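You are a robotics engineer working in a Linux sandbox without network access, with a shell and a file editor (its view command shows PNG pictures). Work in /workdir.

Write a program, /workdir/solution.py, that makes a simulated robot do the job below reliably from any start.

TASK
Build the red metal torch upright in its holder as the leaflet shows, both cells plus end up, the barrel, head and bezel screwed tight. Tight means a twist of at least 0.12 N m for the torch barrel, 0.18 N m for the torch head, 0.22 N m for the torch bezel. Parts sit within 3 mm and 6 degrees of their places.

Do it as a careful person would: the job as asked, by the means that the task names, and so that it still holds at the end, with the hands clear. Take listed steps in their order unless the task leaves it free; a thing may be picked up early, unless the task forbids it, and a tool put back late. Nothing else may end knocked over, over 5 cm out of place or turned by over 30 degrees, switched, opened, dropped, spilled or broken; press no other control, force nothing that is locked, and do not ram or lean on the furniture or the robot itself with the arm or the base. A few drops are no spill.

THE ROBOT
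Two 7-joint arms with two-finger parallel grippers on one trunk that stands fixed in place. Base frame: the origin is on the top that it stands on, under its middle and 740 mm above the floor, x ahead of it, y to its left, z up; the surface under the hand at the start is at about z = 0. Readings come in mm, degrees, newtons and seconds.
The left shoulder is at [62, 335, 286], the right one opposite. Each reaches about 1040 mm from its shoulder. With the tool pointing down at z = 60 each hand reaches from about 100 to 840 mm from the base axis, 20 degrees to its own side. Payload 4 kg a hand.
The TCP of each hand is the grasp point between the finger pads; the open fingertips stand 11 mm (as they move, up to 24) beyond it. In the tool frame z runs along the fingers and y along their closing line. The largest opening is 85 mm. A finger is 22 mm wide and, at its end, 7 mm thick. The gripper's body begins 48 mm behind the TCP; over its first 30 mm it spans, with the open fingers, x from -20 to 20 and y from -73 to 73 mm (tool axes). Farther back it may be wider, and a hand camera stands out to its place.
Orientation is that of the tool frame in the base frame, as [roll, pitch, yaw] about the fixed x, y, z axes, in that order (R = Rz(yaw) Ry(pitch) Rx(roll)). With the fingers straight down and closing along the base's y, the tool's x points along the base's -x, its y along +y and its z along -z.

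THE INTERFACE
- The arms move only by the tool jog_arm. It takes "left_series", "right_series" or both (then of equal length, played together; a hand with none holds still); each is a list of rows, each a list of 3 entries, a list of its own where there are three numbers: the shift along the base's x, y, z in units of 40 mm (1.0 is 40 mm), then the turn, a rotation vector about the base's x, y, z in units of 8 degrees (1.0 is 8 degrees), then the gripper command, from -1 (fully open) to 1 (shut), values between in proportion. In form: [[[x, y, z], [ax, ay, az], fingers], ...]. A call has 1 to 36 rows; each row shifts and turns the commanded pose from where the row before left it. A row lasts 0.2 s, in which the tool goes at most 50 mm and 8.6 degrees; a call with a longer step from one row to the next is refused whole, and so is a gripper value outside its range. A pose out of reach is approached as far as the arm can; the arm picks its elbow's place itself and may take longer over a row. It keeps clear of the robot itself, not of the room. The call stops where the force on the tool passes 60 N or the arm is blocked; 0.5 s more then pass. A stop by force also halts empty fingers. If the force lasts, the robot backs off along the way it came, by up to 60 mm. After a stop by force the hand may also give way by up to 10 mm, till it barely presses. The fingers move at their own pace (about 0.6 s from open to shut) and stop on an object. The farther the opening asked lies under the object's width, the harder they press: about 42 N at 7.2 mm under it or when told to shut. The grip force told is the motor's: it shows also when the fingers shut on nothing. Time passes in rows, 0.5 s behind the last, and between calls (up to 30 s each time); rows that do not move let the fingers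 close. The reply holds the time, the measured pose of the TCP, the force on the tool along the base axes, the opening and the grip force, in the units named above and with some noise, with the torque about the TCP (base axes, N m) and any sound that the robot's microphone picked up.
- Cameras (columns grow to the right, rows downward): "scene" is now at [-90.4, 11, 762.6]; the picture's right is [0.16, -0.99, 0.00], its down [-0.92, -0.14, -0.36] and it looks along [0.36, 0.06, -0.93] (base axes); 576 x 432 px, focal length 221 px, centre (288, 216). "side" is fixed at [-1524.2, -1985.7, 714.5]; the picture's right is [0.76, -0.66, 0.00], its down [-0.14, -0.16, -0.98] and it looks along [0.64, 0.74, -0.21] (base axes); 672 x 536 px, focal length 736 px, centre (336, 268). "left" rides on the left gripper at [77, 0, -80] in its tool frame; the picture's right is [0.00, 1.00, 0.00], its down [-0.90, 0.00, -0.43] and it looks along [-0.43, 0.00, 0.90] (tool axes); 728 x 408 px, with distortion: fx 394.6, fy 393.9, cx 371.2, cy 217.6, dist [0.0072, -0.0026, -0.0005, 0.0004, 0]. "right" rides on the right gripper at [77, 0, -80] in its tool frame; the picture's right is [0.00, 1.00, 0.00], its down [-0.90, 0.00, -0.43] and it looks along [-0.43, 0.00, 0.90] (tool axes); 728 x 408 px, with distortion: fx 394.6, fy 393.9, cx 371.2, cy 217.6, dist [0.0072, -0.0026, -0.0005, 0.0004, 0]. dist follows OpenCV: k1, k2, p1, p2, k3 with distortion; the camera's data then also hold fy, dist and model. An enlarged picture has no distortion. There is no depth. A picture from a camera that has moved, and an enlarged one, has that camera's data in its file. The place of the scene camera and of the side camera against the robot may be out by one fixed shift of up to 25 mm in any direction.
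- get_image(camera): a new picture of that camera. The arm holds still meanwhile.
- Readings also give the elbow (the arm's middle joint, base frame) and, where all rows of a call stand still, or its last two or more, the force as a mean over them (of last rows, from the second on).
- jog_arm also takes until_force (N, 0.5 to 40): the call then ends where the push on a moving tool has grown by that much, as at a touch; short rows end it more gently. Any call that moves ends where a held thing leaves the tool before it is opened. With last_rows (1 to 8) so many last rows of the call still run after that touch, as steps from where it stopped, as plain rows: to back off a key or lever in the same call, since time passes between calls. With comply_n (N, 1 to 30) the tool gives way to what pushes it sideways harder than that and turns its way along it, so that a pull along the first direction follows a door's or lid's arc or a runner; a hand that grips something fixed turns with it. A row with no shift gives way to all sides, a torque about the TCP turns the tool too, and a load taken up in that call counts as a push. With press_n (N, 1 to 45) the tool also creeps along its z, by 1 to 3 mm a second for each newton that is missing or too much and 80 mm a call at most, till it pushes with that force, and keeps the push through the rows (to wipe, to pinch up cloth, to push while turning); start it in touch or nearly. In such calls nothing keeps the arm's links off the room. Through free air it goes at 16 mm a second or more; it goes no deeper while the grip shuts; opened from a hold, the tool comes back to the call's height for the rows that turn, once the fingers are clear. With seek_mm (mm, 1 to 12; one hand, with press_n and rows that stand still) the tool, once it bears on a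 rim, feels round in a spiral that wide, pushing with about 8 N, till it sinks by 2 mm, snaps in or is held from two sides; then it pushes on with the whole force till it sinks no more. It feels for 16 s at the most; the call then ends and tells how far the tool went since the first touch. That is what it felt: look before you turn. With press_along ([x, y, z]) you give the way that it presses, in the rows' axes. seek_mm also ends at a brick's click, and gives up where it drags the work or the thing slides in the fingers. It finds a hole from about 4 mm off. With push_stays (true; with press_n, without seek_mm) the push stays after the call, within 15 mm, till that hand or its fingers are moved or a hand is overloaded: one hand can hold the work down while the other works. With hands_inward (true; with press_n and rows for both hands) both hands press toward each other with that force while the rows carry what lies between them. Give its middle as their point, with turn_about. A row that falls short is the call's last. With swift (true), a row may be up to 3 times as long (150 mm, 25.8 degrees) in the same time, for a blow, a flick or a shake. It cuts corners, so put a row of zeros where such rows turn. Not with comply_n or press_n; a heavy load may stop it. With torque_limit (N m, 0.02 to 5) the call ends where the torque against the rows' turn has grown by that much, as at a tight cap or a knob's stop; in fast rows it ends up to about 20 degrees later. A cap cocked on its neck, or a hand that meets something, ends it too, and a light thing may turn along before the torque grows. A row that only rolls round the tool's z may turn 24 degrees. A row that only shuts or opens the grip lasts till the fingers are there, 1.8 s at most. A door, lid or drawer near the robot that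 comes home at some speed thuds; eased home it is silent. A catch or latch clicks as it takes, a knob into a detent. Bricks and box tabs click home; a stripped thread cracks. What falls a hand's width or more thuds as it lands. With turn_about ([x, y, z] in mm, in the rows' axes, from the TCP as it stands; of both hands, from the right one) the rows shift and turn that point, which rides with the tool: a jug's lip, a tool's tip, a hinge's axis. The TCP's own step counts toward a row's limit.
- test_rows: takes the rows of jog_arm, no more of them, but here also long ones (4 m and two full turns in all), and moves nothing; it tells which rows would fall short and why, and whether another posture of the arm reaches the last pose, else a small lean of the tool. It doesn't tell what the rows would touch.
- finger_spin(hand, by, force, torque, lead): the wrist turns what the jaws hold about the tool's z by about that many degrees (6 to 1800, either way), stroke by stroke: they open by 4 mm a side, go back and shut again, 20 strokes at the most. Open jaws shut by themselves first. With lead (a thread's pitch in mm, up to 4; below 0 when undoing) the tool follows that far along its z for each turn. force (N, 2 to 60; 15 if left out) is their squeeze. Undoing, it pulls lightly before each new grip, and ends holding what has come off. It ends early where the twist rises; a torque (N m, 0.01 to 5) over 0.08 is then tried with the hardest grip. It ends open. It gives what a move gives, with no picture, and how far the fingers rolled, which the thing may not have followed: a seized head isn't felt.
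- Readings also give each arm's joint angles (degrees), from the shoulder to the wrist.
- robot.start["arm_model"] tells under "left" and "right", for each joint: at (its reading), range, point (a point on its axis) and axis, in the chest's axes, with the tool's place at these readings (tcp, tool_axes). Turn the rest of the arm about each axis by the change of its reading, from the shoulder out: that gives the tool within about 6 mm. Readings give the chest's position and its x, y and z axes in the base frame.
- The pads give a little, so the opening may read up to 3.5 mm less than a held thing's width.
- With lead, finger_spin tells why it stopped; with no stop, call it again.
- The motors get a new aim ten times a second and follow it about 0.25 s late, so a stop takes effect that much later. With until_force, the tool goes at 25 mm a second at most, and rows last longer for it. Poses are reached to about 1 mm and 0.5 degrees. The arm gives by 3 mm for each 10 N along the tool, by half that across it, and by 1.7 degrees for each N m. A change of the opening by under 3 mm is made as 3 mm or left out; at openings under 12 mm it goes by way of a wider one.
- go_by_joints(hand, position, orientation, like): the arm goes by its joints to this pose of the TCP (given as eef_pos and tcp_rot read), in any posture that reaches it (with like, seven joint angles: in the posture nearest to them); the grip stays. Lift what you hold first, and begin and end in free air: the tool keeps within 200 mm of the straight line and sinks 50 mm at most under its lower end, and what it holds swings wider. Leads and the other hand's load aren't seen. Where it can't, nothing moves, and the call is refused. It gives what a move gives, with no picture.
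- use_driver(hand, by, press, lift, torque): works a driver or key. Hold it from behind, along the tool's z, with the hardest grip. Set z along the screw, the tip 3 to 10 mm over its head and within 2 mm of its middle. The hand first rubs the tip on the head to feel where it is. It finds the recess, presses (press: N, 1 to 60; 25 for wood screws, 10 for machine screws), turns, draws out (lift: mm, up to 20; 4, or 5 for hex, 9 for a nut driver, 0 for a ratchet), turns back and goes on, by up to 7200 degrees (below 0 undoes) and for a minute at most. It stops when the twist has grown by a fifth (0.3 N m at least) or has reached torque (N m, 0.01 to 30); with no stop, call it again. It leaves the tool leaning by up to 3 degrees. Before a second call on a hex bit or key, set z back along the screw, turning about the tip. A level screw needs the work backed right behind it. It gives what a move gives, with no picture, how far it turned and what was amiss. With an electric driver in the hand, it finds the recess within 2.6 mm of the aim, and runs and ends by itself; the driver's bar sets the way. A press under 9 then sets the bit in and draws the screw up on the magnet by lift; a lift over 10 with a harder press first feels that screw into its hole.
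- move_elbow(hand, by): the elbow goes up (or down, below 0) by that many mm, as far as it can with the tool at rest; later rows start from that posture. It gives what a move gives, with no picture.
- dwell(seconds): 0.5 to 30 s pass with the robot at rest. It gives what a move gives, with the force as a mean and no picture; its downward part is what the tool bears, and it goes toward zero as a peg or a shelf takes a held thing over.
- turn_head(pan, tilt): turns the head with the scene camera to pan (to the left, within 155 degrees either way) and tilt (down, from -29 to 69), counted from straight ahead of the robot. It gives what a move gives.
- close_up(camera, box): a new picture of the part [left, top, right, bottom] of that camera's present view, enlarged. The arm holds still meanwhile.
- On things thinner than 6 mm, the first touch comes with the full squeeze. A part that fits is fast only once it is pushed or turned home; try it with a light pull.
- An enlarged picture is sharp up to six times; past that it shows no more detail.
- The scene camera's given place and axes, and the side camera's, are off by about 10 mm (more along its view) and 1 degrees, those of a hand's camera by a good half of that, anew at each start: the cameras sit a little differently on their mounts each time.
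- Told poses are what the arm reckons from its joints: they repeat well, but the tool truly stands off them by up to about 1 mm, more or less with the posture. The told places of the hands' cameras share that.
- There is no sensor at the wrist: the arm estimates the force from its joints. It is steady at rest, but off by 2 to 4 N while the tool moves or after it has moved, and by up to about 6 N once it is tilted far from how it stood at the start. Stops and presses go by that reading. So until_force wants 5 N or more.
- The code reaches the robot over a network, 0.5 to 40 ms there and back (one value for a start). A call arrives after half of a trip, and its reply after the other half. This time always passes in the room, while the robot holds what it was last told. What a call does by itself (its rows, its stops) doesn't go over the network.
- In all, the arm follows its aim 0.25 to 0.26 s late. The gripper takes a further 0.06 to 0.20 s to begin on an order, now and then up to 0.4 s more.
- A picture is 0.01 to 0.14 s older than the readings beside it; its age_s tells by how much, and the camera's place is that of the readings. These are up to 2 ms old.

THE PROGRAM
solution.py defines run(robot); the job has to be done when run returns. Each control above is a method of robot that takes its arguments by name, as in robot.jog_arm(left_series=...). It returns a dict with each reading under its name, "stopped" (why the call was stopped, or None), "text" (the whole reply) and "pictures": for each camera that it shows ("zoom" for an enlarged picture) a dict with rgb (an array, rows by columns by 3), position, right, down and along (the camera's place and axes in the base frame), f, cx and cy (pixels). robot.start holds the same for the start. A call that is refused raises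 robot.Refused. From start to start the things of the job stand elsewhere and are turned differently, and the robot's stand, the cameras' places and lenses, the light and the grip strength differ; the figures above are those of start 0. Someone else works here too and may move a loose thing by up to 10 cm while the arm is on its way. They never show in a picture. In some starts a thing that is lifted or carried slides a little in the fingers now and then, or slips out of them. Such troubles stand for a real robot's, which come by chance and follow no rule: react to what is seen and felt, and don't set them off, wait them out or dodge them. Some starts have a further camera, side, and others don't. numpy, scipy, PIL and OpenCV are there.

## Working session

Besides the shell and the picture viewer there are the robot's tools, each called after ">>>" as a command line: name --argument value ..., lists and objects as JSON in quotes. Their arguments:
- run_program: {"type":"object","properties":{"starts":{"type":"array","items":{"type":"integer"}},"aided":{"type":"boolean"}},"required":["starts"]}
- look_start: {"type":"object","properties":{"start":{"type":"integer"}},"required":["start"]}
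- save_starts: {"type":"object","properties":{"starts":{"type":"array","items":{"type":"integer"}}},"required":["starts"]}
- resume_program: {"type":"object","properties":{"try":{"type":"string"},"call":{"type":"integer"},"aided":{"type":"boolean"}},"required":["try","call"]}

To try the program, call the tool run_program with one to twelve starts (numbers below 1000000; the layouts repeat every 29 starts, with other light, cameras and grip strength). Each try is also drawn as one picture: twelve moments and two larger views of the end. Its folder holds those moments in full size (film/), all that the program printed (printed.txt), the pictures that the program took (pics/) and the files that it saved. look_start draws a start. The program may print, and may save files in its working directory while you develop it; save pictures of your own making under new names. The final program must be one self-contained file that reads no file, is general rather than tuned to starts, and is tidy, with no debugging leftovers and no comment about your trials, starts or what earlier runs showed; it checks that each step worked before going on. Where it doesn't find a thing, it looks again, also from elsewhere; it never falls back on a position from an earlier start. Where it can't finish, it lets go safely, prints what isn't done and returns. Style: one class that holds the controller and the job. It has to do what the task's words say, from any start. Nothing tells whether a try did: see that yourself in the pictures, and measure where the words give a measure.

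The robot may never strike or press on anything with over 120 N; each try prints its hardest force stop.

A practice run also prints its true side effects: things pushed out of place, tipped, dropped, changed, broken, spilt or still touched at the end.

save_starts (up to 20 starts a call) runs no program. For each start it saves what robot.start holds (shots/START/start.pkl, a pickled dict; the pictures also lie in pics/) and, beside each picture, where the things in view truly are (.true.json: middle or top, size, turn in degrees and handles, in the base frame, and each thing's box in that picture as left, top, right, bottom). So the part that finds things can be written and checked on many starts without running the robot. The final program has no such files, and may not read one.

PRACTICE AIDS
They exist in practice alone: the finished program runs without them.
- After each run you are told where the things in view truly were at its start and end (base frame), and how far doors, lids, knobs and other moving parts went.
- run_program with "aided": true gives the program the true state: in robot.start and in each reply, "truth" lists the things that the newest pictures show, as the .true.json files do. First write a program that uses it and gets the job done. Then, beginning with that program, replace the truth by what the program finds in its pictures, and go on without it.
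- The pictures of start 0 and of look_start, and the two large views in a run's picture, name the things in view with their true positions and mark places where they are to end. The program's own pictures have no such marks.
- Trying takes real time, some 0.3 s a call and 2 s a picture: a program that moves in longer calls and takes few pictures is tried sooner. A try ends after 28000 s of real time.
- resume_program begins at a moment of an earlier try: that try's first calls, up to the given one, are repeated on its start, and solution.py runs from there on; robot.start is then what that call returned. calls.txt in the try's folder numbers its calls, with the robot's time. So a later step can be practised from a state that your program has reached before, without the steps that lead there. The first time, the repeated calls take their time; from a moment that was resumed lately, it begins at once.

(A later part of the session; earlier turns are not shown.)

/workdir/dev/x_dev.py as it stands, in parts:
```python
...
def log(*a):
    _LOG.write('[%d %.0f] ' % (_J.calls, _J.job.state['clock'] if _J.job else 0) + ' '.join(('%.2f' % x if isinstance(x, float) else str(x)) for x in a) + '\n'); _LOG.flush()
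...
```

>>> run_program --starts '[30,31,32,37,41,43,44,46,50,52,55,56]' --aided true

```text
start 30: the program ran to its end; ended at 9771 s after 11026 calls; force stops 0; side effects: none; picture: runs/021_start30/film.png
truly, at the start (base frame, mm): tail cap middle [91.0, 189.0, 16.0], turned -10.0 degrees; round cell middle [10.0, 176.0, 25.0], turned -65.0 degrees; round cell middle [240.0, 251.0, 25.0], turned 19.0 degrees; led holder middle [12.0, -144.0, 7.0], turned -37.0 degrees; wide reflector middle [263.0, -196.0, 12.0], turned -123.0 degrees; round lens middle [130.0, -202.0, 5.0], turned 112.0 degrees; torch barrel middle [300.0, 26.0, 16.0], turned -104.0 degrees; torch head middle [205.0, -91.0, 21.0], turned -152.0 degrees; torch bezel middle [247.0, -326.0, 10.0], turned -83.0 degrees; lens carton middle [490.0, -370.0, 45.0], turned -93.0 degrees; reflector carton middle [485.0, 315.0, 60.0], turned -88.0 degrees; leaflet middle [448.0, -44.0, 133.0], turned -89.0 degrees; barrel peg middle [195.0, 130.0, 14.0], turned -90.0 degrees
truly, at the end (base frame, mm): tail cap middle [125.0, -20.0, 24.0], turned 31.0 degrees; round cell middle [125.0, -19.0, 64.0], turned -60.0 degrees; round cell middle [125.0, -20.0, 114.0], turned 48.0 degrees; led holder middle [125.0, -20.0, 147.0], turned -27.0 degrees; wide reflector middle [263.0, -196.0, 12.0], turned -123.0 degrees; round lens middle [130.0, -202.0, 5.0], turned 112.0 degrees; torch barrel middle [125.0, -20.0, 88.0], turned -129.0 degrees; torch head middle [125.0, -20.0, 156.0], turned 135.0 degrees; torch bezel middle [247.0, -326.0, 10.0], turned -83.0 degrees
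Not done: screwing the head tight, fitting the reflector, fitting the lens, fitting the bezel

start 31: the program ran to its end; ended at 8794 s after 10287 calls; force stops 0; side effects: none; picture: runs/021_start31/film.png
truly, at the start (base frame, mm): tail cap middle [119.0, 163.0, 16.0], turned 127.0 degrees; round cell middle [46.0, 223.0, 25.0], turned -115.0 degrees; round cell middle [293.0, 229.0, 25.0], turned 111.0 degrees; led holder middle [161.0, -281.0, 7.0], turned -92.0 degrees; wide reflector middle [194.0, 71.0, 12.0], turned 4.0 degrees; round lens middle [216.0, -124.0, 5.0], turned -12.0 degrees; torch barrel middle [272.0, 18.0, 16.0], turned 78.0 degrees; torch head middle [287.0, -341.0, 21.0], turned 14.0 degrees; torch bezel middle [289.0, -28.0, 10.0], turned -118.0 degrees; leaflet middle [504.0, -33.0, 133.0], turned -92.0 degrees; reflector carton middle [535.0, 315.0, 60.0], turned -88.0 degrees; barrel peg middle [290.0, 104.0, 14.0], turned -108.0 degrees
truly, at the end (base frame, mm): tail cap middle [175.0, -20.0, 24.0], turned 152.0 degrees; round cell middle [46.0, 223.0, 25.0], turned -115.0 degrees; round cell middle [293.0, 229.0, 25.0], turned 111.0 degrees; led holder middle [161.0, -281.0, 7.0], turned -92.0 degrees; wide reflector middle [194.0, 71.0, 12.0], turned 4.0 degrees; round lens middle [216.0, -124.0, 5.0], turned -12.0 degrees; torch barrel middle [175.0, -20.0, 88.0], turned -176.0 degrees; torch head middle [287.0, -341.0, 21.0], turned 14.0 degrees; torch bezel middle [289.0, -28.0, 10.0], turned -119.0 degrees
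Not done: screwing the barrel tight, fitting the cell, fitting the led, fitting the head, fitting the reflector, fitting the lens, fitting the bezel

start 32: the program ran to its end; ended at 3000 s after 2618 calls; force stops 0; side effects: none; picture: runs/021_start32/film.png
truly, at the start (base frame, mm): tail cap middle [80.0, -142.0, 16.0], turned 57.0 degrees; round cell middle [189.0, 254.0, 25.0], turned 74.0 degrees; round cell middle [250.0, 229.0, 25.0], turned 103.0 degrees; led holder middle [139.0, -113.0, 7.0], turned 178.0 degrees; wide reflector middle [300.0, -182.0, 12.0], turned -171.0 degrees; round lens middle [13.0, -182.0, 5.0], turned -101.0 degrees; torch barrel middle [160.0, 102.0, 66.0], turned -112.0 degrees; torch head middle [357.0, -278.0, 21.0], turned -152.0 degrees; torch bezel middle [272.0, 17.0, 10.0], turned -53.0 degrees; reflector carton middle [535.0, 315.0, 60.0], turned -88.0 degrees; leaflet middle [467.0, -14.0, 133.0], turned -90.0 degrees; lens carton middle [540.0, -370.0, 45.0], turned -93.0 degrees; barrel peg middle [160.0, 102.0, 14.0], turned -112.0 degrees
truly, at the end (base frame, mm): tail cap middle [175.0, -20.0, 24.0], turned 27.0 degrees; round cell middle [175.0, -20.0, 64.0], turned 51.0 degrees; round cell middle [71.0, 30.0, 13.0], turned 39.0 degrees; led holder middle [175.0, -20.0, 147.0], turned 112.0 degrees; wide reflector middle [175.0, -20.0, 169.0], turned -170.0 degrees; round lens middle [174.0, -20.0, 180.0], turned -90.0 degrees; torch barrel middle [175.0, -20.0, 88.0], turned -115.0 degrees; torch head middle [175.0, -20.0, 156.0], turned 126.0 degrees; torch bezel middle [175.0, -20.0, 178.0], turned -70.0 degrees
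The torch is built.

start 37: the program ran to its end; ended at 7039 s after 8028 calls; force stops 0; side effects: none; picture: runs/021_start37/film.png
truly, at the start (base frame, mm): tail cap middle [288.0, 632.0, 16.0], turned 35.0 degrees; round cell middle [29.0, 619.0, 25.0], turned 24.0 degrees; round cell middle [284.0, 433.0, 25.0], turned 63.0 degrees; led holder middle [55.0, 231.0, 7.0], turned 172.0 degrees; wide reflector middle [63.0, 122.0, 12.0], turned 23.0 degrees; round lens middle [153.0, 255.0, 5.0], turned -1.0 degrees; torch barrel middle [332.0, 296.0, 16.0], turned 40.0 degrees; torch head middle [253.0, 242.0, 21.0], turned -117.0 degrees; torch bezel middle [246.0, 126.0, 10.0], turned 123.0 degrees; leaflet middle [481.0, 357.0, 133.0], turned -80.0 degrees; lens carton middle [540.0, 30.0, 45.0], turned -93.0 degrees; barrel peg middle [245.0, 530.0, 14.0], turned -90.0 degrees; reflector carton middle [535.0, 715.0, 60.0], turned -88.0 degrees; burnt module middle [245.0, -160.0, 20.0], turned -70.0 degrees; thumb nut middle [175.0, -273.0, 123.0], turned -90.0 degrees
truly, at the end (base frame, mm): tail cap middle [175.0, 380.0, 24.0], turned -90.0 degrees; round cell middle [29.0, 619.0, 25.0], turned 24.0 degrees; round cell middle [284.0, 433.0, 25.0], turned 63.0 degrees; led holder middle [55.0, 231.0, 7.0], turned 172.0 degrees; wide reflector middle [63.0, 122.0, 12.0], turned 23.0 degrees; round lens middle [153.0, 255.0, 5.0], turned -1.0 degrees; torch barrel middle [175.0, 380.0, 88.0], turned 44.0 degrees; torch head middle [253.0, 242.0, 21.0], turned -117.0 degrees; torch bezel middle [246.0, 126.0, 10.0], turned 123.0 degrees
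solution.py:1534: UserWarning: Gimbal lock detected. Setting third angle to zero since it is not possible to uniquely determine all angles.
  way = ways[self.travel_to_any(hand, [way.q for way in ways])]
Not done: screwing the barrel tight, fitting the cell, fitting the led, fitting the head, fitting the reflector, fitting the lens, fitting the bezel

start 41: the program ran to its end; ended at 1789 s after 1424 calls; force stops 0; side effects: none; picture: runs/021_start41/film.png
truly, at the start (base frame, mm): tail cap middle [47.0, 639.0, 16.0], turned 26.0 degrees; round cell middle [117.0, 660.0, 25.0], turned -104.0 degrees; led holder middle [40.0, 104.0, 7.0], turned 110.0 degrees; wide reflector middle [158.0, 120.0, 12.0], turned -166.0 degrees; round lens middle [130.0, 204.0, 5.0], turned -157.0 degrees; torch barrel middle [264.0, 196.0, 16.0], turned 164.0 degrees; torch head middle [294.0, 400.0, 21.0], turned -168.0 degrees; torch bezel middle [221.0, 35.0, 10.0], turned -28.0 degrees; reflector carton middle [535.0, 715.0, 60.0], turned -88.0 degrees; leaflet middle [458.0, 377.0, 133.0], turned -86.0 degrees; barrel peg middle [245.0, 530.0, 14.0], turned -90.0 degrees; lens carton middle [540.0, 30.0, 45.0], turned -93.0 degrees; burnt module middle [245.0, -160.0, 20.0], turned -70.0 degrees; thumb nut middle [175.0, -273.0, 123.0], turned -90.0 degrees
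truly, at the end (base frame, mm): tail cap middle [175.0, 380.0, 24.0], turned -151.0 degrees; round cell middle [175.0, 380.0, 114.0], turned 172.0 degrees; led holder middle [175.0, 379.0, 147.0], turned 45.0 degrees; wide reflector middle [158.0, 120.0, 12.0], turned -166.0 degrees; round lens middle [130.0, 204.0, 5.0], turned -157.0 degrees; torch barrel middle [175.0, 380.0, 88.0], turned -4.0 degrees; torch head middle [175.0, 380.0, 156.0], turned 174.0 degrees; torch bezel middle [221.0, 35.0, 10.0], turned -28.0 degrees
solution.py:1534: UserWarning: Gimbal lock detected. Setting third angle to zero since it is not possible to uniquely determine all angles.
  way = ways[self.travel_to_any(hand, [way.q for way in ways])]
Not done: screwing the head tight, fitting the reflector, fitting the lens, fitting the bezel

start 43: the program ran to its end; ended at 2173 s after 1793 calls; force stops 0; side effects: none; picture: runs/021_start43/film.png
truly, at the start (base frame, mm): tail cap middle [314.0, -313.0, 16.0], turned -52.0 degrees; round cell middle [277.0, -527.0, 25.0], turned 107.0 degrees; round cell middle [197.0, -596.0, 25.0], turned 163.0 degrees; led holder middle [302.0, -167.0, 7.0], turned 95.0 degrees; wide reflector middle [205.0, -187.0, 12.0], turned -37.0 degrees; round lens middle [133.0, 38.0, 5.0], turned -75.0 degrees; torch barrel middle [23.0, -190.0, 16.0], turned -78.0 degrees; torch head middle [188.0, -438.0, 21.0], turned -167.0 degrees; torch bezel middle [115.0, -120.0, 10.0], turned 174.0 degrees; barrel peg middle [105.0, -480.0, 14.0], turned 90.0 degrees
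truly, at the end (base frame, mm): tail cap middle [174.0, -331.0, 27.0], turned -90.0 degrees; round cell middle [160.0, -336.0, 117.0], turned -126.0 degrees; round cell middle [168.0, -333.0, 67.0], turned -46.0 degrees; led holder middle [155.0, -338.0, 149.0], turned 103.0 degrees; wide reflector middle [151.0, -340.0, 171.0], turned -28.0 degrees; round lens middle [150.0, -341.0, 182.0], turned -19.0 degrees; torch barrel middle [164.0, -335.0, 91.0], turned -109.0 degrees; torch head middle [153.0, -339.0, 158.0], turned -165.0 degrees; torch bezel middle [150.0, -340.0, 180.0], turned 178.0 degrees
Not done: screwing the bezel tight

start 44: the program ran to its end; ended at 6859 s after 7512 calls; force stops 0; side effects: none; picture: runs/021_start44/film.png
truly, at the start (base frame, mm): tail cap middle [302.0, 2.0, 16.0], turned 48.0 degrees; round cell middle [70.0, 207.0, 25.0], turned 171.0 degrees; round cell middle [284.0, 203.0, 25.0], turned -86.0 degrees; led holder middle [90.0, -26.0, 7.0], turned -127.0 degrees; wide reflector middle [18.0, -127.0, 12.0], turned 12.0 degrees; round lens middle [209.0, -291.0, 5.0], turned 175.0 degrees; torch barrel middle [193.0, 104.0, 20.0], turned 91.0 degrees; torch head middle [324.0, -80.0, 21.0], turned -81.0 degrees; torch bezel middle [207.0, -125.0, 10.0], turned -175.0 degrees; lens carton middle [540.0, -320.0, 45.0], turned -93.0 degrees; reflector carton middle [535.0, 365.0, 60.0], turned -88.0 degrees; leaflet middle [494.0, 4.0, 133.0], turned -92.0 degrees; barrel peg middle [254.0, 131.0, 14.0], turned -78.0 degrees; burnt module middle [245.0, -510.0, 20.0], turned -70.0 degrees
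truly, at the end (base frame, mm): tail cap middle [175.0, 30.0, 24.0], turned 29.0 degrees; round cell middle [70.0, 207.0, 25.0], turned 171.0 degrees; round cell middle [284.0, 203.0, 25.0], turned -86.0 degrees; led holder middle [90.0, -26.0, 7.0], turned -127.0 degrees; wide reflector middle [18.0, -127.0, 12.0], turned 12.0 degrees; round lens middle [209.0, -291.0, 5.0], turned 175.0 degrees; torch barrel middle [175.0, 30.0, 88.0], turned 9.0 degrees; torch head middle [324.0, -80.0, 21.0], turned -81.0 degrees; torch bezel middle [207.0, -125.0, 10.0], turned -175.0 degrees
Not done: screwing the barrel tight, fitting the cell, fitting the led, fitting the head, fitting the reflector, fitting the lens, fitting the bezel

start 46: the program ran to its end; ended at 4060 s after 4050 calls; force stops 0; side effects: none; picture: runs/021_start46/film.png
truly, at the start (base frame, mm): tail cap middle [190.0, 381.0, 16.0], turned 180.0 degrees; round cell middle [91.0, 759.0, 25.0], turned -100.0 degrees; round cell middle [173.0, 719.0, 25.0], turned -55.0 degrees; led holder middle [55.0, 433.0, 7.0], turned -152.0 degrees; wide reflector middle [47.0, 596.0, 12.0], turned 121.0 degrees; round lens middle [166.0, 201.0, 5.0], turned 141.0 degrees; torch barrel middle [312.0, 544.0, 16.0], turned -136.0 degrees; torch head middle [324.0, 736.0, 21.0], turned -41.0 degrees; torch bezel middle [318.0, 446.0, 10.0], turned -88.0 degrees; thumb nut middle [175.0, -73.0, 123.0], turned -90.0 degrees; leaflet middle [494.0, -120.0, 133.0], turned -90.0 degrees; burnt module middle [245.0, 40.0, 20.0], turned -70.0 degrees; lantern hood middle [175.0, -120.0, 120.0], turned -90.0 degrees; lantern globe middle [175.0, -120.0, 78.0], turned -90.0 degrees;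 barrel peg middle [245.0, 730.0, 14.0], turned -90.0 degrees; thumb nut middle [175.0, -167.0, 123.0], turned -90.0 degrees
truly, at the end (base frame, mm): tail cap middle [175.0, 580.0, 24.0], turned 149.0 degrees; round cell middle [175.0, 581.0, 64.0], turned -138.0 degrees; round cell middle [176.0, 580.0, 114.0], turned -135.0 degrees; led holder middle [176.0, 581.0, 147.0], turned -126.0 degrees; wide reflector middle [47.0, 596.0, 12.0], turned 121.0 degrees; round lens middle [166.0, 201.0, 5.0], turned 141.0 degrees; torch barrel middle [175.0, 580.0, 88.0], turned -90.0 degrees; torch head middle [175.0, 580.0, 156.0], turned -68.0 degrees; torch bezel middle [318.0, 446.0, 10.0], turned -88.0 degrees
solution.py:1534: UserWarning: Gimbal lock detected. Setting third angle to zero since it is not possible to uniquely determine all angles.
  way = ways[self.travel_to_any(hand, [way.q for way in ways])]
Not done: screwing the head tight, fitting the reflector, fitting the lens, fitting the bezel

start 50: the program ran to its end; ended at 8516 s after 9688 calls; force stops 0; side effects: none; picture: runs/021_start50/film.png
truly, at the start (base frame, mm): tail cap middle [128.0, 150.0, 16.0], turned -14.0 degrees; round cell middle [238.0, -117.0, 25.0], turned -114.0 degrees; round cell middle [62.0, -87.0, 25.0], turned -149.0 degrees; led holder middle [246.0, 294.0, 7.0], turned 69.0 degrees; wide reflector middle [217.0, 53.0, 12.0], turned 162.0 degrees; round lens middle [206.0, 375.0, 5.0], turned 71.0 degrees; torch barrel middle [138.0, -74.0, 21.0], turned 86.0 degrees; torch head middle [149.0, 232.0, 21.0], turned -102.0 degrees; torch bezel middle [35.0, 96.0, 10.0], turned 97.0 degrees; barrel peg middle [142.0, -119.0, 14.0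], turned 88.0 degrees
truly, at the end (base frame, mm): tail cap middle [125.0, 20.0, 24.0], turned 32.0 degrees; round cell middle [238.0, -117.0, 25.0], turned -114.0 degrees; round cell middle [62.0, -87.0, 25.0], turned -149.0 degrees; led holder middle [246.0, 294.0, 7.0], turned 69.0 degrees; wide reflector middle [179.0, 110.0, 12.0], turned 162.0 degrees; round lens middle [206.0, 375.0, 5.0], turned 71.0 degrees; torch barrel middle [125.0, 20.0, 88.0], turned -158.0 degrees; torch head middle [149.0, 232.0, 21.0], turned -102.0 degrees; torch bezel middle [35.0, 96.0, 10.0], turned 97.0 degrees
Not done: screwing the barrel tight, fitting the cell, fitting the led, fitting the head, fitting the reflector, fitting the lens, fitting the bezel

start 52: the program ran to its end; ended at 1237 s after 829 calls; force stops 0; side effects: none; picture: runs/021_start52/film.png
truly, at the start (base frame, mm): tail cap middle [156.0, -627.0, 16.0], turned 167.0 degrees; round cell middle [264.0, -464.0, 25.0], turned -91.0 degrees; round cell middle [159.0, -542.0, 25.0], turned -85.0 degrees; led holder middle [337.0, -286.0, 7.0], turned -159.0 degrees; wide reflector middle [310.0, -81.0, 12.0], turned 34.0 degrees; round lens middle [253.0, -163.0, 5.0], turned -62.0 degrees; torch barrel middle [38.0, -189.0, 16.0], turned -63.0 degrees; torch head middle [133.0, -126.0, 21.0], turned -31.0 degrees; torch bezel middle [196.0, 26.0, 10.0], turned -117.0 degrees; barrel peg middle [105.0, -480.0, 14.0], turned 90.0 degrees
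truly, at the end (base frame, mm): tail cap middle [175.0, -331.0, 27.0], turned 150.0 degrees; round cell middle [171.0, -345.0, 116.0], turned -107.0 degrees; round cell middle [173.0, -338.0, 67.0], turned 12.0 degrees; led holder middle [169.0, -350.0, 148.0], turned 146.0 degrees; wide reflector middle [310.0, -81.0, 12.0], turned 34.0 degrees; round lens middle [253.0, -163.0, 5.0], turned -62.0 degrees; torch barrel middle [172.0, -341.0, 90.0], turned 142.0 degrees; torch head middle [169.0, -351.0, 158.0], turned -31.0 degrees; torch bezel middle [196.0, 26.0, 10.0], turned -117.0 degrees
Not done: screwing the head tight, fitting the reflector, fitting the lens, fitting the bezel

start 55: the program ran to its end; ended at 6762 s after 7543 calls; force stops 0; side effects: none; picture: runs/021_start55/film.png
truly, at the start (base frame, mm): tail cap middle [30.0, 661.0, 16.0], turned 114.0 degrees; round cell middle [65.0, 589.0, 25.0], turned -96.0 degrees; round cell middle [179.0, 597.0, 25.0], turned 70.0 degrees; led holder middle [61.0, 453.0, 7.0], turned 70.0 degrees; wide reflector middle [153.0, 54.0, 12.0], turned 103.0 degrees; round lens middle [289.0, 344.0, 5.0], turned -93.0 degrees; torch barrel middle [295.0, 428.0, 16.0], turned 156.0 degrees; torch head middle [325.0, 516.0, 21.0], turned -98.0 degrees; torch bezel middle [312.0, 175.0, 10.0], turned 35.0 degrees; reflector carton middle [535.0, 715.0, 60.0], turned -88.0 degrees; leaflet middle [494.0, 380.0, 133.0], turned -90.0 degrees; lens carton middle [540.0, 30.0, 45.0], turned -93.0 degrees; barrel peg middle [245.0, 530.0, 14.0], turned -90.0 degrees; burnt module middle [245.0, -160.0, 20.0], turned -70.0 degrees; leaflet middle [494.0, -320.0, 133.0], turned -90.0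 degrees
truly, at the end (base frame, mm): tail cap middle [175.0, 380.0, 24.0], turned -28.0 degrees; round cell middle [65.0, 589.0, 25.0], turned -96.0 degrees; round cell middle [179.0, 597.0, 25.0], turned 70.0 degrees; led holder middle [61.0, 453.0, 7.0], turned 70.0 degrees; wide reflector middle [153.0, 54.0, 12.0], turned 103.0 degrees; round lens middle [289.0, 344.0, 5.0], turned -93.0 degrees; torch barrel middle [175.0, 380.0, 88.0], turned 6.0 degrees; torch head middle [325.0, 516.0, 21.0], turned -98.0 degrees; torch bezel middle [312.0, 175.0, 10.0], turned 35.0 degrees
Not done: screwing the barrel tight, fitting the cell, fitting the led, fitting the head, fitting the reflector, fitting the lens, fitting the bezel

start 56: the program ran to its end; ended at 1097 s after 771 calls; force stops 0; side effects: none; picture: runs/021_start56/film.png
truly, at the start (base frame, mm): tail cap middle [70.0, 550.0, 16.0], turned -108.0 degrees; round cell middle [8.0, 440.0, 25.0], turned 59.0 degrees; round cell middle [280.0, 494.0, 25.0], turned 153.0 degrees; led holder middle [25.0, 137.0, 7.0], turned -129.0 degrees; wide reflector middle [45.0, 196.0, 12.0], turned -95.0 degrees; round lens middle [223.0, 54.0, 5.0], turned 135.0 degrees; torch barrel middle [314.0, 147.0, 16.0], turned 56.0 degrees; torch head middle [337.0, 377.0, 21.0], turned 40.0 degrees; torch bezel middle [312.0, 86.0, 10.0], turned -159.0 degrees; reflector carton middle [535.0, 615.0, 60.0], turned -88.0 degrees; leaflet middle [514.0, 266.0, 133.0], turned -90.0 degrees; lens carton middle [540.0, -70.0, 45.0], turned -93.0 degrees; barrel peg middle [245.0, 430.0, 14.0], turned -90.0 degrees
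truly, at the end (base frame, mm): tail cap middle [175.0, 280.0, 24.0], turned -152.0 degrees; round cell middle [174.0, 280.0, 64.0], turned -4.0 degrees; round cell middle [175.0, 280.0, 114.0], turned 136.0 degrees; led holder middle [176.0, 280.0, 147.0], turned -162.0 degrees; wide reflector middle [45.0, 196.0, 12.0], turned -95.0 degrees; round lens middle [223.0, 54.0, 5.0], turned 135.0 degrees; torch barrel middle [175.0, 280.0, 88.0], turned -49.0 degrees; torch head middle [175.0, 280.0, 157.0], turned 80.0 degrees; torch bezel middle [312.0, 86.0, 10.0], turned -159.0 degrees
Not done: screwing the head tight, fitting the reflector, fitting the lens, fitting the bezel
```

```bash
cd /workdir; for s in 30 31 37 44 50 55 46; do echo "== $s"; grep "stroke " runs/021_start$s/log.txt | awk '{print $6, $8, $10, $12}' | head -48 | awk '{printf "%d:%s(g%s) ", $1, $2, $4}'; echo; grep PRINT runs/021_start$s/log.txt | cut -d' ' -f4-12 | cut -d'[' -f1 | sort | uniq -c; done
```

```text
== 30
120:0.06(g42.4) 240:0.01(g43.0) 360:0.00(g43.4) 480:-0.01(g43.0) 600:-0.05(g42.4) 720:0.07(g42.8) 840:-0.13(g42.6) 960:0.00(g43.0) 1079:0.33(g42.8) 1091:-0.03(g42.2) 1102:-0.17(g42.7) 1112:-0.01(g42.6) 1121:-0.10(g42.3) 1130:-0.12(g43.0) 1142:-0.05(g42.6) 1151:-0.01(g43.2) 1162:0.00(g43.0) 1207:-0.01(g43.0) 1214:-0.07(g42.8) 1224:-0.15(g42.7) 1244:0.00(g42.5) 1266:0.01(g42.7) 1284:-0.01(g42.6) 1289:-0.19(g42.9) 1306:0.04(g42.9) 1326:0.00(g43.3) 1349:-0.31(g43.3) 1370:0.01(g42.8) 1411:-0.03(g42.5) 1429:-0.14(g42.6) 1451:-0.12(g42.6) 1458:0.01(g43.2) 1467:-0.10(g42.8) 1480:-0.02(g42.8) 1489:-0.08(g43.2) 1500:-0.19(g42.4) 1510:-0.17(g42.7) 1520:-0.23(g42.8) 1530:0.01(g42.8) 1538:0.01(g43.1) 1548:0.03(g42.8) 1559:-0.17(g43.1) 1569:-0.28(g42.6) 1591:-0.01(g42.9) 1602:-0.16(g43.0) 1611:-0.02(g43.3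) 1730:0.26(g43.0) 120:-0.05(g42.7) 
      1 the barrel has slipped out of the fingers 
      1 the barrel is not where it was 
     15 the head does not get tight 
      1 the head is not where it was 
== 31
119:-0.11(g42.6) 239:-0.09(g42.6) 359:0.00(g42.7) 479:-0.03(g42.8) 600:0.20(g42.8) 719:-0.10(g42.5) 840:0.04(g42.1) 959:0.05(g42.6) 1079:0.18(g42.8) 1097:-0.06(g42.9) 1117:-0.00(g42.7) 1138:-0.01(g42.8) 1144:-0.08(g42.6) 1156:-0.07(g42.7) 1164:-0.08(g43.1) 1177:-0.00(g42.8) 1186:-0.04(g42.4) 1198:0.01(g42.6) 1209:-0.30(g42.9) 1220:-0.39(g42.9) 1233:-0.22(g42.8) 1243:-0.12(g43.0) 1250:-0.08(g42.7) 1259:-0.12(g42.2) 1271:-0.14(g42.4) 1280:-0.01(g42.7) 1289:-0.05(g43.2) 1297:-0.10(g42.6) 1305:-0.12(g42.8) 1313:-0.19(g42.7) 1323:-0.10(g42.8) 1345:-0.01(g42.5) 1351:-0.06(g42.8) 1359:-0.09(g42.7) 1375:-0.02(g42.6) 1398:-0.05(g42.7) 1415:-0.03(g42.8) 1418:-0.07(g42.7) 1438:0.01(g43.0) 1460:-0.00(g42.4) 1480:0.02(g42.6) 1498:-0.06(g42.4) 1517:0.00(g43.4) 1527:-0.03(g42.7) 1535:-0.03(g43.3) 1547:-0.22(g42.3) 1556:-0.01(g43.0) 1568:-0.28(g42.7) 
     16 the barrel does not get tight 
== 37
120:0.02(g41.2) 240:0.02(g41.0) 360:0.08(g40.5) 480:0.01(g40.6) 601:0.10(g40.8) 721:0.02(g40.7) 841:0.08(g41.2) 961:0.07(g40.3) 1081:0.21(g40.6) 1095:-0.01(g40.8) 1101:-0.03(g40.9) 1116:0.02(g40.8) 1126:-0.05(g41.2) 1146:0.01(g40.7) 1152:-0.18(g41.4) 1167:-0.02(g40.7) 1185:0.01(g40.9) 1196:0.00(g40.1) 1204:-0.13(g41.1) 1220:0.01(g40.8) 1238:-0.05(g40.9) 1258:0.00(g40.7) 1276:-0.01(g40.6) 1287:0.01(g40.3) 1296:-0.05(g41.0) 1309:-0.10(g40.6) 1330:0.00(g40.9) 1337:-0.10(g40.9) 1352:-0.17(g40.8) 1371:0.03(g40.9) 1383:-0.02(g40.8) 1402:0.13(g40.6) 1411:-0.18(g40.8) 1425:-0.01(g41.0) 1433:-0.18(g40.0) 1453:0.01(g40.8) 1472:0.01(g40.6) 1478:-0.04(g40.6) 1495:-0.01(g41.3) 1503:-0.05(g40.5) 1516:-0.00(g40.6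) 1536:0.01(g41.1) 1544:-0.09(g41.3) 1554:-0.00(g40.9) 1564:-0.12(g41.1) 1578:-0.06(g40.3) 1598:0.03(g40.2) 1606:-0.07(g41.1) 
     15 the barrel does not get tight 
      1 the barrel has moved 
      1 the barrel has slid in the fingers 
== 44
120:0.09(g41.2) 240:0.02(g40.5) 359:0.01(g40.5) 479:-0.05(g40.7) 599:-0.01(g40.8) 719:0.00(g39.8) 839:-0.00(g40.3) 959:0.03(g40.8) 1079:0.23(g40.5) 1086:-0.10(g41.3) 1098:-0.06(g40.2) 1107:-0.03(g40.8) 1119:-0.18(g40.7) 1129:-0.15(g40.6) 1139:-0.12(g40.1) 1151:-0.11(g41.1) 1170:-0.00(g40.3) 1190:-0.02(g40.1) 1210:-0.01(g40.6) 1230:0.00(g40.5) 1250:-0.01(g40.5) 1255:-0.01(g40.5) 1274:-0.17(g41.0) 1291:-0.06(g41.2) 1312:0.00(g40.7) 1331:0.00(g40.7) 1335:-0.06(g41.1) 1361:-0.01(g40.8) 1365:-0.09(g40.9) 1374:-0.08(g41.6) 1382:0.00(g40.9) 1391:-0.01(g40.5) 1402:-0.08(g40.6) 1412:0.02(g40.4) 1421:-0.08(g40.7) 1432:-0.03(g40.8) 1441:-0.11(g41.2) 1452:-0.07(g40.9) 1462:-0.03(g40.7) 1471:-0.14(g40.8) 1482:-0.09(g40.1) 1493:-0.19(g41.0) 1503:-0.18(g40.2) 1513:-0.14(g40.6) 1524:-0.10(g41.0) 1533:-0.21(g40.8) 1547:-0.18(g40.4) 1555:0.01(g41.0) 
      2 go_by_joints was refused: it found no way there; nothing
     16 the barrel does not get tight 
      2 the barrel is not where it was 
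== 50
120:0.01(g39.8) 240:-0.01(g39.3) 360:-0.02(g40.0) 480:0.00(g39.7) 600:-0.01(g39.6) 720:0.04(g39.5) 840:-0.01(g40.0) 960:-0.01(g39.7) 1080:0.11(g39.9) 1088:-0.09(g39.9) 1104:-0.19(g40.3) 1125:0.01(g40.0) 1144:0.01(g39.9) 1155:-0.00(g40.1) 1166:-0.02(g39.1) 1177:-0.07(g39.7) 1185:-0.18(g40.5) 1196:-0.18(g39.7) 1205:0.01(g39.4) 1217:-0.02(g40.1) 1227:-0.15(g39.8) 1237:0.01(g40.0) 1247:-0.10(g39.3) 1258:-0.18(g39.8) 1267:-0.00(g40.0) 1273:-0.06(g39.4) 1282:-0.18(g40.3) 1290:-0.05(g39.7) 1312:0.01(g40.4) 1320:0.00(g39.4) 1342:0.03(g39.9) 1361:-0.00(g39.4) 1366:-0.24(g40.1) 1383:-0.01(g39.7) 1403:0.00(g39.6) 1407:-0.16(g39.4) 1423:-0.07(g39.7) 1435:-0.10(g39.6) 1455:0.00(g39.2) 1463:-0.02(g40.0) 1474:-0.11(g39.4) 1484:-0.02(g40.1) 1495:-0.01(g39.8) 1505:-0.13(g40.1) 1514:-0.06(g39.9) 1523:-0.11(g39.7) 1534:-0.13(g39.6) 1544:-0.00(g40.0) 
     16 the barrel does not get tight 
      3 the barrel is not where it was 
== 55
119:0.06(g38.9) 239:0.01(g38.6) 359:0.02(g38.7) 480:0.11(g39.6) 600:0.08(g38.4) 720:0.00(g38.8) 840:0.10(g38.9) 960:-0.03(g39.2) 1080:0.18(g39.2) 1089:-0.00(g38.5) 1100:-0.01(g38.8) 1112:-0.12(g39.3) 1121:-0.05(g38.5) 1130:-0.10(g38.8) 1142:-0.02(g39.1) 1153:-0.07(g39.1) 1184:0.00(g38.8) 1190:-0.05(g38.3) 1199:-0.04(g38.6) 1209:-0.00(g39.1) 1219:-0.01(g38.4) 1231:-0.06(g39.0) 1241:0.00(g38.7) 1249:-0.05(g39.0) 1261:-0.08(g39.0) 1271:0.03(g38.2) 1282:-0.02(g38.4) 1291:0.01(g38.4) 1302:-0.01(g38.6) 1311:-0.05(g38.3) 1322:-0.02(g39.1) 1331:-0.14(g38.9) 1341:-0.01(g38.4) 1353:-0.09(g38.9) 1361:-0.00(g39.3) 1371:-0.03(g38.9) 1380:-0.02(g38.6) 1392:0.02(g38.8) 1402:0.01(g38.2) 1414:-0.01(g38.6) 1423:0.03(g38.4) 1434:0.01(g38.7) 1454:-0.00(g39.0) 1471:0.01(g38.8) 1485:0.04(g38.6) 1503:0.10(g38.7) 1516:-0.03(g38.8) 1526:-0.06(g39.0) 
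     13 the barrel does not get tight 
      3 the barrel has moved 
== 46
120:0.02(g30.0) 240:0.01(g29.3) 360:0.06(g29.7) 480:-0.01(g30.3) 600:0.00(g29.9) 720:-0.00(g30.4) 840:-0.00(g29.7) 960:0.02(g30.0) 1080:0.22(g29.8) 1150:-0.01(g29.4) 1163:-0.19(g30.3) 1283:0.27(g29.5) 120:0.09(g29.8) 240:-0.01(g29.6) 360:-0.00(g29.7) 480:0.03(g30.0) 600:-0.01(g29.7) 720:-0.05(g29.7) 840:-0.05(g29.8) 960:-0.00(g29.5) 1080:0.10(g29.9) 1103:0.00(g29.8) 1127:-0.01(g29.6) 1150:0.02(g29.7) 1170:0.03(g29.6) 1174:-0.16(g29.6) 1201:0.02(g30.0) 1205:-0.15(g29.8) 1232:-0.00(g30.5) 1237:-0.05(g29.8) 1262:0.00(g29.2) 1267:-0.00(g29.8) 1293:-0.01(g29.6) 1295:-0.01(g29.8) 1323:0.01(g29.5) 1328:0.02(g29.7) 1353:-0.02(g30.0) 1384:-0.01(g29.6) 1393:0.01(g29.7) 1426:-0.16(g29.8) 1456:0.04(g29.9) 1465:-0.16(g30.0) 1494:0.02(g29.7) 1502:-0.18(g29.9) 1526:0.05(g29.7) 1530:0.01(g29.8) 1558:-0.15(g30.0) 1587:-0.02(g29.7) 
      2 the barrel is not where it was 
      7 the head does not get tight 
      9 the head is not where it was 
      2 the left arm was stopped: stopped (left hand): the
```

```bash
cd /workdir; grep "stroke " runs/021_start31/log.txt | sed -n '8,13p' | cut -c1-250;  grep "stroke " runs/021_start44/log.txt | sed -n '8,13p' | cut -c1-250
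```

```text
[242 455] stroke 120.00 120.00 959.99 twist 0.05  w 32.4 g 42.6 ('p [175.2 -19.8 141.8] F [1.4 1.6 2.1] T [-0.06 -0.13 -0.12] w 32.0 g 42.7', None) [([175.0, -20.0], 31.0, -56.0, 0)]
[250 466] stroke 120.00 120.00 1079.69 twist 0.18  w 32.4 g 42.8 ('p [174.3 -19.8 140.6] F [4.  1.7 0.1] T [-0.18  0.29  0.11] w 32.4 g 42.2', None) [([175.0, -20.0], 30.0, -175.0, 0)]
[258 476] stroke 120.00 120.00 1097.09 twist -0.06  w 32.4 g 42.9 ('p [174.2 -19.1 141.9] F [-0.5  0.1  1.4] T [-0.18 -0.03 -0.14] w 32.4 g 42.4', 'stopped in row 4 (left hand): the torque grew by the amount asked; the commanded pose is now the measu
[266 483] stroke 120.00 120 1117.89 twist -0.00  w 32.4 g 42.7 ('p [174.9 -19.  141.4] F [0.4 1.  0.6] T [-0.11 -0.04  0.09] w 32.4 g 42.2', 'stopped in row 4 (left hand): the torque grew by the amount asked; the commanded pose is now the measured on
[274 490] stroke 120.00 120 1138.99 twist -0.01  w 32.4 g 42.8 ('p [173.6 -20.  141.4] F [0.7 1.4 0.9] T [-0.19  0.07 -0.15] w 32.4 g 42.9', 'stopped in row 4 (left hand): the torque grew by the amount asked; the commanded pose is now the measured on
[282 497] stroke 120.00 120 1144.59 twist -0.08  w 32.4 g 42.6 ('p [174.6 -19.6 141.3] F [1.5 0.1 0. ] T [-0.05  0.11 -0.12] w 32.4 g 42.8', 'stopped in row 3 (left hand): the torque grew by the amount asked; the commanded pose is now the measured on
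[278 495] stroke 120.00 120.00 959.60 twist 0.03  w 32.5 g 40.8 ('p [174.9  30.1 141. ] F [ 0.5 -0.8 -0.8] T [-0.43 -0.33  0.11] w 32.5 g 40.7', None) [([175.0, 30.0], 31.0, 131.0, 0)]
[286 507] stroke 120.00 120.00 1079.30 twist 0.23  w 32.5 g 40.5 ('p [174.2  30.6 141.2] F [ 0.5  1.3 -1.6] T [-0.11 -0.53  0.1 ] w 32.5 g 40.0', None) [([175.0, 30.0], 30.0, 11.0, 0)]
[294 516] stroke 120.00 120.00 1086.10 twist -0.10  w 32.0 g 41.3 ('p [174.   30.5 142.4] F [-1.9  0.6  0.3] T [-0.08 -0.31 -0.16] w 32.5 g 41.1', 'stopped in row 3 (right hand): the torque grew by the amount asked; the commanded pose is now the meas
[302 523] stroke 120.00 120 1098.30 twist -0.06  w 32.5 g 40.2 ('p [173.8  31.  142. ] F [-0.1  0.4 -1.1] T [-0.21 -0.37 -0.05] w 32.5 g 40.9', 'stopped in row 3 (right hand): the torque grew by the amount asked; the commanded pose is now the measure
[310 529] stroke 120.00 120 1107.70 twist -0.03  w 32.0 g 40.8 ('p [174.7  30.2 142.1] F [0.1 0.8 0.5] T [-0.16  0.18 -0.03] w 32.5 g 40.6', 'stopped in row 3 (right hand): the torque grew by the amount asked; the commanded pose is now the measured o
[318 536] stroke 120.00 120 1119.30 twist -0.18  w 32.5 g 40.7 ('p [174.5  30.6 141.5] F [ 0.5  1.9 -0.4] T [-0.37 -0.19 -0.42] w 32.5 g 40.8', 'stopped in row 3 (right hand): the torque grew by the amount asked; the commanded pose is now the measure
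```

```bash
cd /workdir; cat > dev/short.sh <<'EOF'
#!/bin/bash
# condensed log
grep -v "checkpoint\|in hand\|cal fits" $1/log.txt | sed -e "s/stopped in row \([0-9]*\) (\([a-z]*\) hand): the torque grew by the amount asked; the commanded pose is now the measured one/TQ\1/" -e 's/\.00 / /g' -e 's/  */ /g' | cut -c1-${2:-210}
EOF
chmod +x dev/short.sh; dev/short.sh runs/021_start52 | grep -v "measure" | awk '/stroke /{n++; if (n>9 && n%5) next} {print}' | head -90
```

```text
[50 118] calibrated right [ 0.86 0.01 3.59 0.09 -0.31 -0.12] [ 175.42 -328.99 0. ]
[70 179] calibrated left [-5.88 2.05 10.36 0.37 -0.61 -0.02] [ 175.2 -330.47 0. ]
[70 179] plan cap right 36 18.44 81.90 seat
[89 234] gripped cap p [ 164.9 -627.2 41.1] F [ 0.6 -0.9 -0.2] T [-0.18 -0.05 -0.29] w 32.0 g 40.0
[105 251] lowered cap [ 175.13 -329.48 7.76] p [ 183.2 -334.1 49.2] F [ 0.4 0.5 -0.8] T [-0.21 0.09 -0.05] w 32.0 g 39.4
[110 255] in place? cap [ 0.09 0.54 -1.45] [([175.0, -330.0], 8.0, 150.0, 0)]
[119 276] study barrel [ 10.37 -136.86 15.01] [-1.96 -2.2 -1.49] lean 89.8 fit 0.82 like 1.74 [([38.0, -189.0], 0.0, -63.0, 90)]
[119 276] plan barrel left -110 69.60 88.75 [238. 88. 16.5]
[139 347] gripped barrel p [ 40.6 -193.8 28.3] F [-1. 1.2 0.8] T [-0.01 0.05 0.5 ] w 32.3 g 39.9
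[151 363] set down barrel [238.37 87.49 14.94] p [303.2 87.7 28.3] F [-0.8 0.3 0.1] T [ 0.04 -0.14 0.26] w 32.3 g 39.8
[162 383] study barrel [240.1 89.65 15.08] [ 2.1 1.65 -1.42] lean 90.2 fit 0.83 like 1.82 [([298.0, 91.0], -2.0, 90.0, 90)]
[162 383] plan barrel right 55 69.60 41.88 [216. -72. 0.]
[180 432] gripped barrel p [319.3 89.8 27.1] F [ 2.2 -0.8 -0.9] T [-0.1 0.27 -0.21] w 32.0 g 40.1
[192 451] set down barrel [215.97 -72.27 0.3 ] p [212.4 -60.2 78.6] F [0.6 2.3 0.3] T [-0.24 -0.01 -0.1 ] w 32.0 g 40.2
[194 453] plan barrel right 36 88.94 71.55 seat
[208 474] gripped barrel p [211.8 -63.1 111.9] F [1.2 3.4 0.3] T [-0.32 0.21 -0.2 ] w 32.3 g 39.2
[220 483] PRINT the barrel has slid in the fingers [([176.0, -328.0], 51.0, -25.0, 1)]
[229 502] set down barrel [ 280.12 -600.67 -0.2 ] p [ 289.7 -597.7 111.6] F [ 1.8 -0.5 -1.6] T [-0.26 0.24 -0.3 ] w 32.3 g 39.9
[231 504] plan barrel right 36 88.94 72.83 seat
[236 508] PRINT the barrel is not where it was [([281.0, -600.0], 0.0, -9.0, 0)]
[245 528] study barrel [ 280.9 -599.33 -1.15] [ 0.9 0.67 -1.15] lean 0.1 fit 0.75 like 0.27 [([281.0, -600.0], 0.0, -9.0, 0)]
[245 528] plan barrel right 36 88.94 72.73 seat
[258 545] gripped barrel p [ 273. -601.4 111. ] F [-0.3 1.8 -1.8] T [-0.08 -0.17 -0.25] w 32.3 g 39.7
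[274 561] lowered barrel [ 174.61 -329.14 33.75] p [ 183.9 -330.9 145.6] F [ 0.8 -0.3 0.2] T [-0.27 0.15 -0.19] w 32.3 g 39.2
[279 564] in place? barrel [ 0.15 0.11 -0.55] [([175.0, -330.0], 35.0, 142.0, 0)]
[279 564] strokes right 36 150 66.19
[299 585] stroke 90 120 119.88 twist -0 w 32.3 g 39.9 ('p [ 178.3 -336.6 146.6] F [-0.4 0.4 -0.7] T [-0.09 0.11 -0.19] w 32.3 g 39.7', None) [([175.0, -330.0], 34.0, 23.0, 0)]
[307 597] stroke 120 120 239.89 twist -0 w 32.0 g 40.2 ('p [ 176.8 -338. 145.7] F [ 0.9 0. -2.2] T [-0.01 0.15 -0.12] w 32.0 g 39.9', None) [([175.0, -330.0], 34.0, -96.0, 0)]
[315 609] stroke 120 120 359.59 twist -0 w 32.3 g 39.5 ('p [ 177.8 -337.6 145.4] F [ 0.7 0.7 -0.8] T [-0.07 0.16 -0.12] w 32.3 g 39.5', None) [([175.0, -330.0], 33.0, 144.0, 0)]
[323 620] stroke 120 120 479.85 twist -0.14 w 32.3 g 40.0 ('p [ 177.6 -338. 144.8] F [ 0.8 1. -1.7] T [ 0.01 0.04 -0.25] w 32.3 g 39.5', None) [([175.0, -330.0], 33.0, 23.0, 0)]
[331 632] stroke 120 120 599.81 twist 0.01 w 32.0 g 40.1 ('p [ 176.1 -338.3 143.3] F [ 1.4 1. -1.3] T [-0.09 -0.18 -0.25] w 32.0 g 39.7', None) [([175.0, -330.0], 32.0, -96.0, 0)]
[339 643] stroke 120 120 720.03 twist -0 w 32.3 g 39.5 ('p [ 176.6 -338.6 143.3] F [-0.8 -0.1 -1. ] T [-0.01 -0.05 -0.27] w 32.3 g 39.4', None) [([175.0, -330.0], 32.0, 144.0, 0)]
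[347 655] stroke 120 120 840.16 twist 0.07 w 32.3 g 39.6 ('p [ 176.8 -337.3 143.6] F [ 1.5 -1. -0.4] T [ 0.05 0.04 -0.12] w 32.3 g 39.9', None) [([175.0, -330.0], 31.0, 23.0, 0)]
[355 667] stroke 120 120 960.36 twist 0.04 w 32.0 g 39.8 ('p [ 176.3 -337. 143.1] F [ 1.7 -0.7 -0.2] T [-0.22 -0.01 -0.09] w 32.0 g 39.5', None) [([175.0, -330.0], 31.0, -96.0, 0)]
[363 679] stroke 120 120 1080.31 twist 0.08 w 32.3 g 39.3 ('p [ 176.7 -338. 143.2] F [-0.2 0.1 0. ] T [-0.11 0. -0.02] w 32.3 g 39.5', None) [([175.0, -330.0], 30.0, 147.0, 0)]
[369 687] !! jog_arm ['TQ4']
[371 688] stroke 120 120 1103.61 twist 0.03 w 32.3 g 40.6 ('p [ 183.8 -326.8 144.2] F [ 2. -0.4 -0.4] T [-0.14 0.23 -0.11] w 32.3 g 39.5', 'TQ4') [([175.0, -330.0], 30.0, 142.0, 0)]
[377 695] !! jog_arm ['TQ3']
[385 702] !! jog_arm ['TQ3']
[392 708] !! jog_arm ['TQ4']
[406 727] !! jog_arm ['TQ2']
[408 728] stroke 120 120 1263.16 twist -0.06 w 32.0 g 39.5 ('p [ 182.6 -324. 143.2] F [ 2.6 -0.7 -0.8] T [-0.21 -0.04 -0.16] w 32.3 g 39.9', 'TQ2') [([175.0, -330.0], 30.0, 146.0, 0)]
[421 745] !! jog_arm ['TQ2']
[429 751] !! jog_arm ['TQ3']
[437 758] !! jog_arm ['TQ5']
[445 765] !! jog_arm ['TQ3']
[447 766] stroke 50 120 1430.53 twist -0.06 w 32.3 g 39.7 ('p [ 182.2 -324.7 143.3] F [ 2.3 -0.2 -1.3] T [-0.18 0.21 -0.08] w 32.3 g 39.9', 'TQ3') [([175.0, -330.0], 30.0, 144.0, 0)]
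[458 781] home? [-0.41 0.01 -0.56] 0.12
[458 781] plan cell right 36 41.94 74.92 seat
[472 799] gripped cell p [ 151.1 -545.4 65.9] F [ 0. 1.9 -0.8] T [-0.06 -0.03 -0.24] w 25.9 g 39.6
[488 813] lowered cell [ 175.86 -328.94 145.84] p [ 184.4 -333.7 211.1] F [ 0.7 -1.2 -0.7] T [-0.03 0.04 -0.16] w 25.9 g 40.0
[491 822] lowered cell [ 177.09 -327.55 137. ] p [ 186.7 -332.5 202.1] F [ 0.3 -0.2 -2. ] T [-0.19 0.3 -0.14] w 25.9 g 39.7
[493 823] PRINT the cell does not go into its place [([264.0, -464.0], 0.0, -91.0, 0), ([181.0, -329.0], 157.0, 40.0, 6)]
[501 839] set down cell [ 264.25 -295.18 1.33] p [ 270.7 -302.4 66.6] F [ 0.7 0.3 -0.2] T [-0.21 0.02 -0.14] w 25.9 g 39.9
[503 842] plan cell right 36 41.94 67.63 seat
[512 850] PRINT the cell has moved [([264.0, -464.0], 0.0, -91.0, 0), ([270.0, -299.0], 0.0, 24.0, 0)]
[520 870] study cell [ 269.85 -298.48 -0.32] [ 2.81 -3.49 -0.32] lean 0.3 fit 0.83 like 1.63 [([264.0, -464.0], 0.0, -91.0, 0), ([270.0, -299.0], 0.0, 24.0, 0)]
[520 870] plan cell right 36 41.94 80.32 seat
[533 888] gripped cell p [ 274.5 -290.3 65.2] F [ 2.4 1.6 -0.5] T [-0.26 0.15 -0.09] w 25.6 g 39.7
[548 908] lowered cell [ 175.57 -329.42 105.88] p [ 182.5 -322.2 171.1] F [1.9 0.4 2.4] T [-0.13 -0.02 -0.08] w 25.6 g 40.1
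[553 911] in place? cell [ 0.82 -0.33 -0.4 ] [([264.0, -464.0], 0.0, -91.0, 0), ([175.0, -330.0], 39.0, 12.0, 0)]
[553 911] plan cell right 36 41.94 79.32 seat
[566 928] gripped cell p [ 268.6 -455.7 65.4] F [ 2.3 0.3 -0.3] T [-0.19 0.2 -0.08] w 25.6 g 39.5
[582 949] lowered cell [ 174.74 -329.51 105.82] p [ 181.5 -322.6 171.1] F [2.5 0.9 3.1] T [-0.24 0.1 -0.05] w 25.6 g 40.0
[587 954] in place? cell [ 0.58 -1.37 -0.68] [([175.0, -330.0], 89.0, -102.0, 1), ([175.0, -330.0], 39.0, 12.0, 1)]
[587 954] plan led right 36 7.44 73.73 seat
[600 974] gripped led p [ 338.9 -276.3 30.4] F [ 2.4 0.3 -0.3] T [-0.1 0.24 -0.1 ] w 28.8 g 23.1
[615 988] lowered led [ 175.45 -329.4 139.51] p [ 183.7 -324.5 170.1] F [ 2. -0.1 3.3] T [-0.29 0.18 -0.3 ] w 28.8 g 23.1
[620 991] in place? led [-0.57 -0.16 1.57] [([174.0, -330.0], 140.0, 151.0, 0)]
[620 991] plan head right 36 23.94 79.69 seat
[633 1008] gripped head p [ 138.3 -118.9 45.5] F [ 1.4 -0.6 0.4] T [-0.06 0.09 -0.18] w 45.4 g 39.5
[648 1024] lowered head [ 173.99 -329.62 139.58] p [ 178.2 -322.5 185. ] F [2.2 0.8 0.7] T [-0.17 0.16 -0.07] w 45.4 g 39.9
[653 1027] in place? head [ 1.03 -0.71 -1.19] [([175.0, -330.0], 140.0, -17.0, 0)]
[653 1027] strokes right 48 140 89.16
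[697 1087] stroke 120 120 480.37 twist 0.23 w 46.7 g 39.5 ('p [ 184.1 -339.2 181.6] F [ 1.8 0.7 -2.2] T [-0.09 0.31 -0.06] w 46.7 g 39.6', None) [([175.0, -330.0], 138.0, -138.0, 0)]
[737 1151] stroke 120 120 1080.40 twist 0.22 w 46.4 g 39.5 ('p [ 184.2 -337.9 180.3] F [ 1.6 1.4 -1.4] T [-0.06 -0.11 -0.08] w 46.4 g 40.0', None) [([175.0, -330.0], 135.0, -18.0, 0)]
[753 1171] PRINT the head does not sit in the fingers as it should [([168.0, -354.0], 132.0, -31.0, 10)]
[753 1171] strokes right 48 130 91.38
[758 1174] PRINT the head is not where it was [([169.0, -351.0], 133.0, -31.0, 9)]
[758 1174] strokes right 48 140 93.40
[763 1179] PRINT the head is not where it was [([169.0, -351.0], 133.0, -31.0, 9)]
[763 1179] strokes right 48 140 89.34
[768 1182] PRINT the head is not where it was [([169.0, -351.0], 133.0, -31.0, 9)]
[768 1182] strokes right 48 150 95.53
[773 1186] PRINT the head is not where it was [([169.0, -351.0], 133.0, -31.0, 9)]
[773 1186] strokes right 48 140 99.41
[778 1190] PRINT the head is not where it was [([169.0, -351.0], 133.0, -31.0, 9)]
[778 1190] strokes right 48 150 97.38
[783 1194] PRINT the head is not where it was [([169.0, -351.0], 133.0, -31.0, 9)]
[783 1194] strokes right 48 140 91.28
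```

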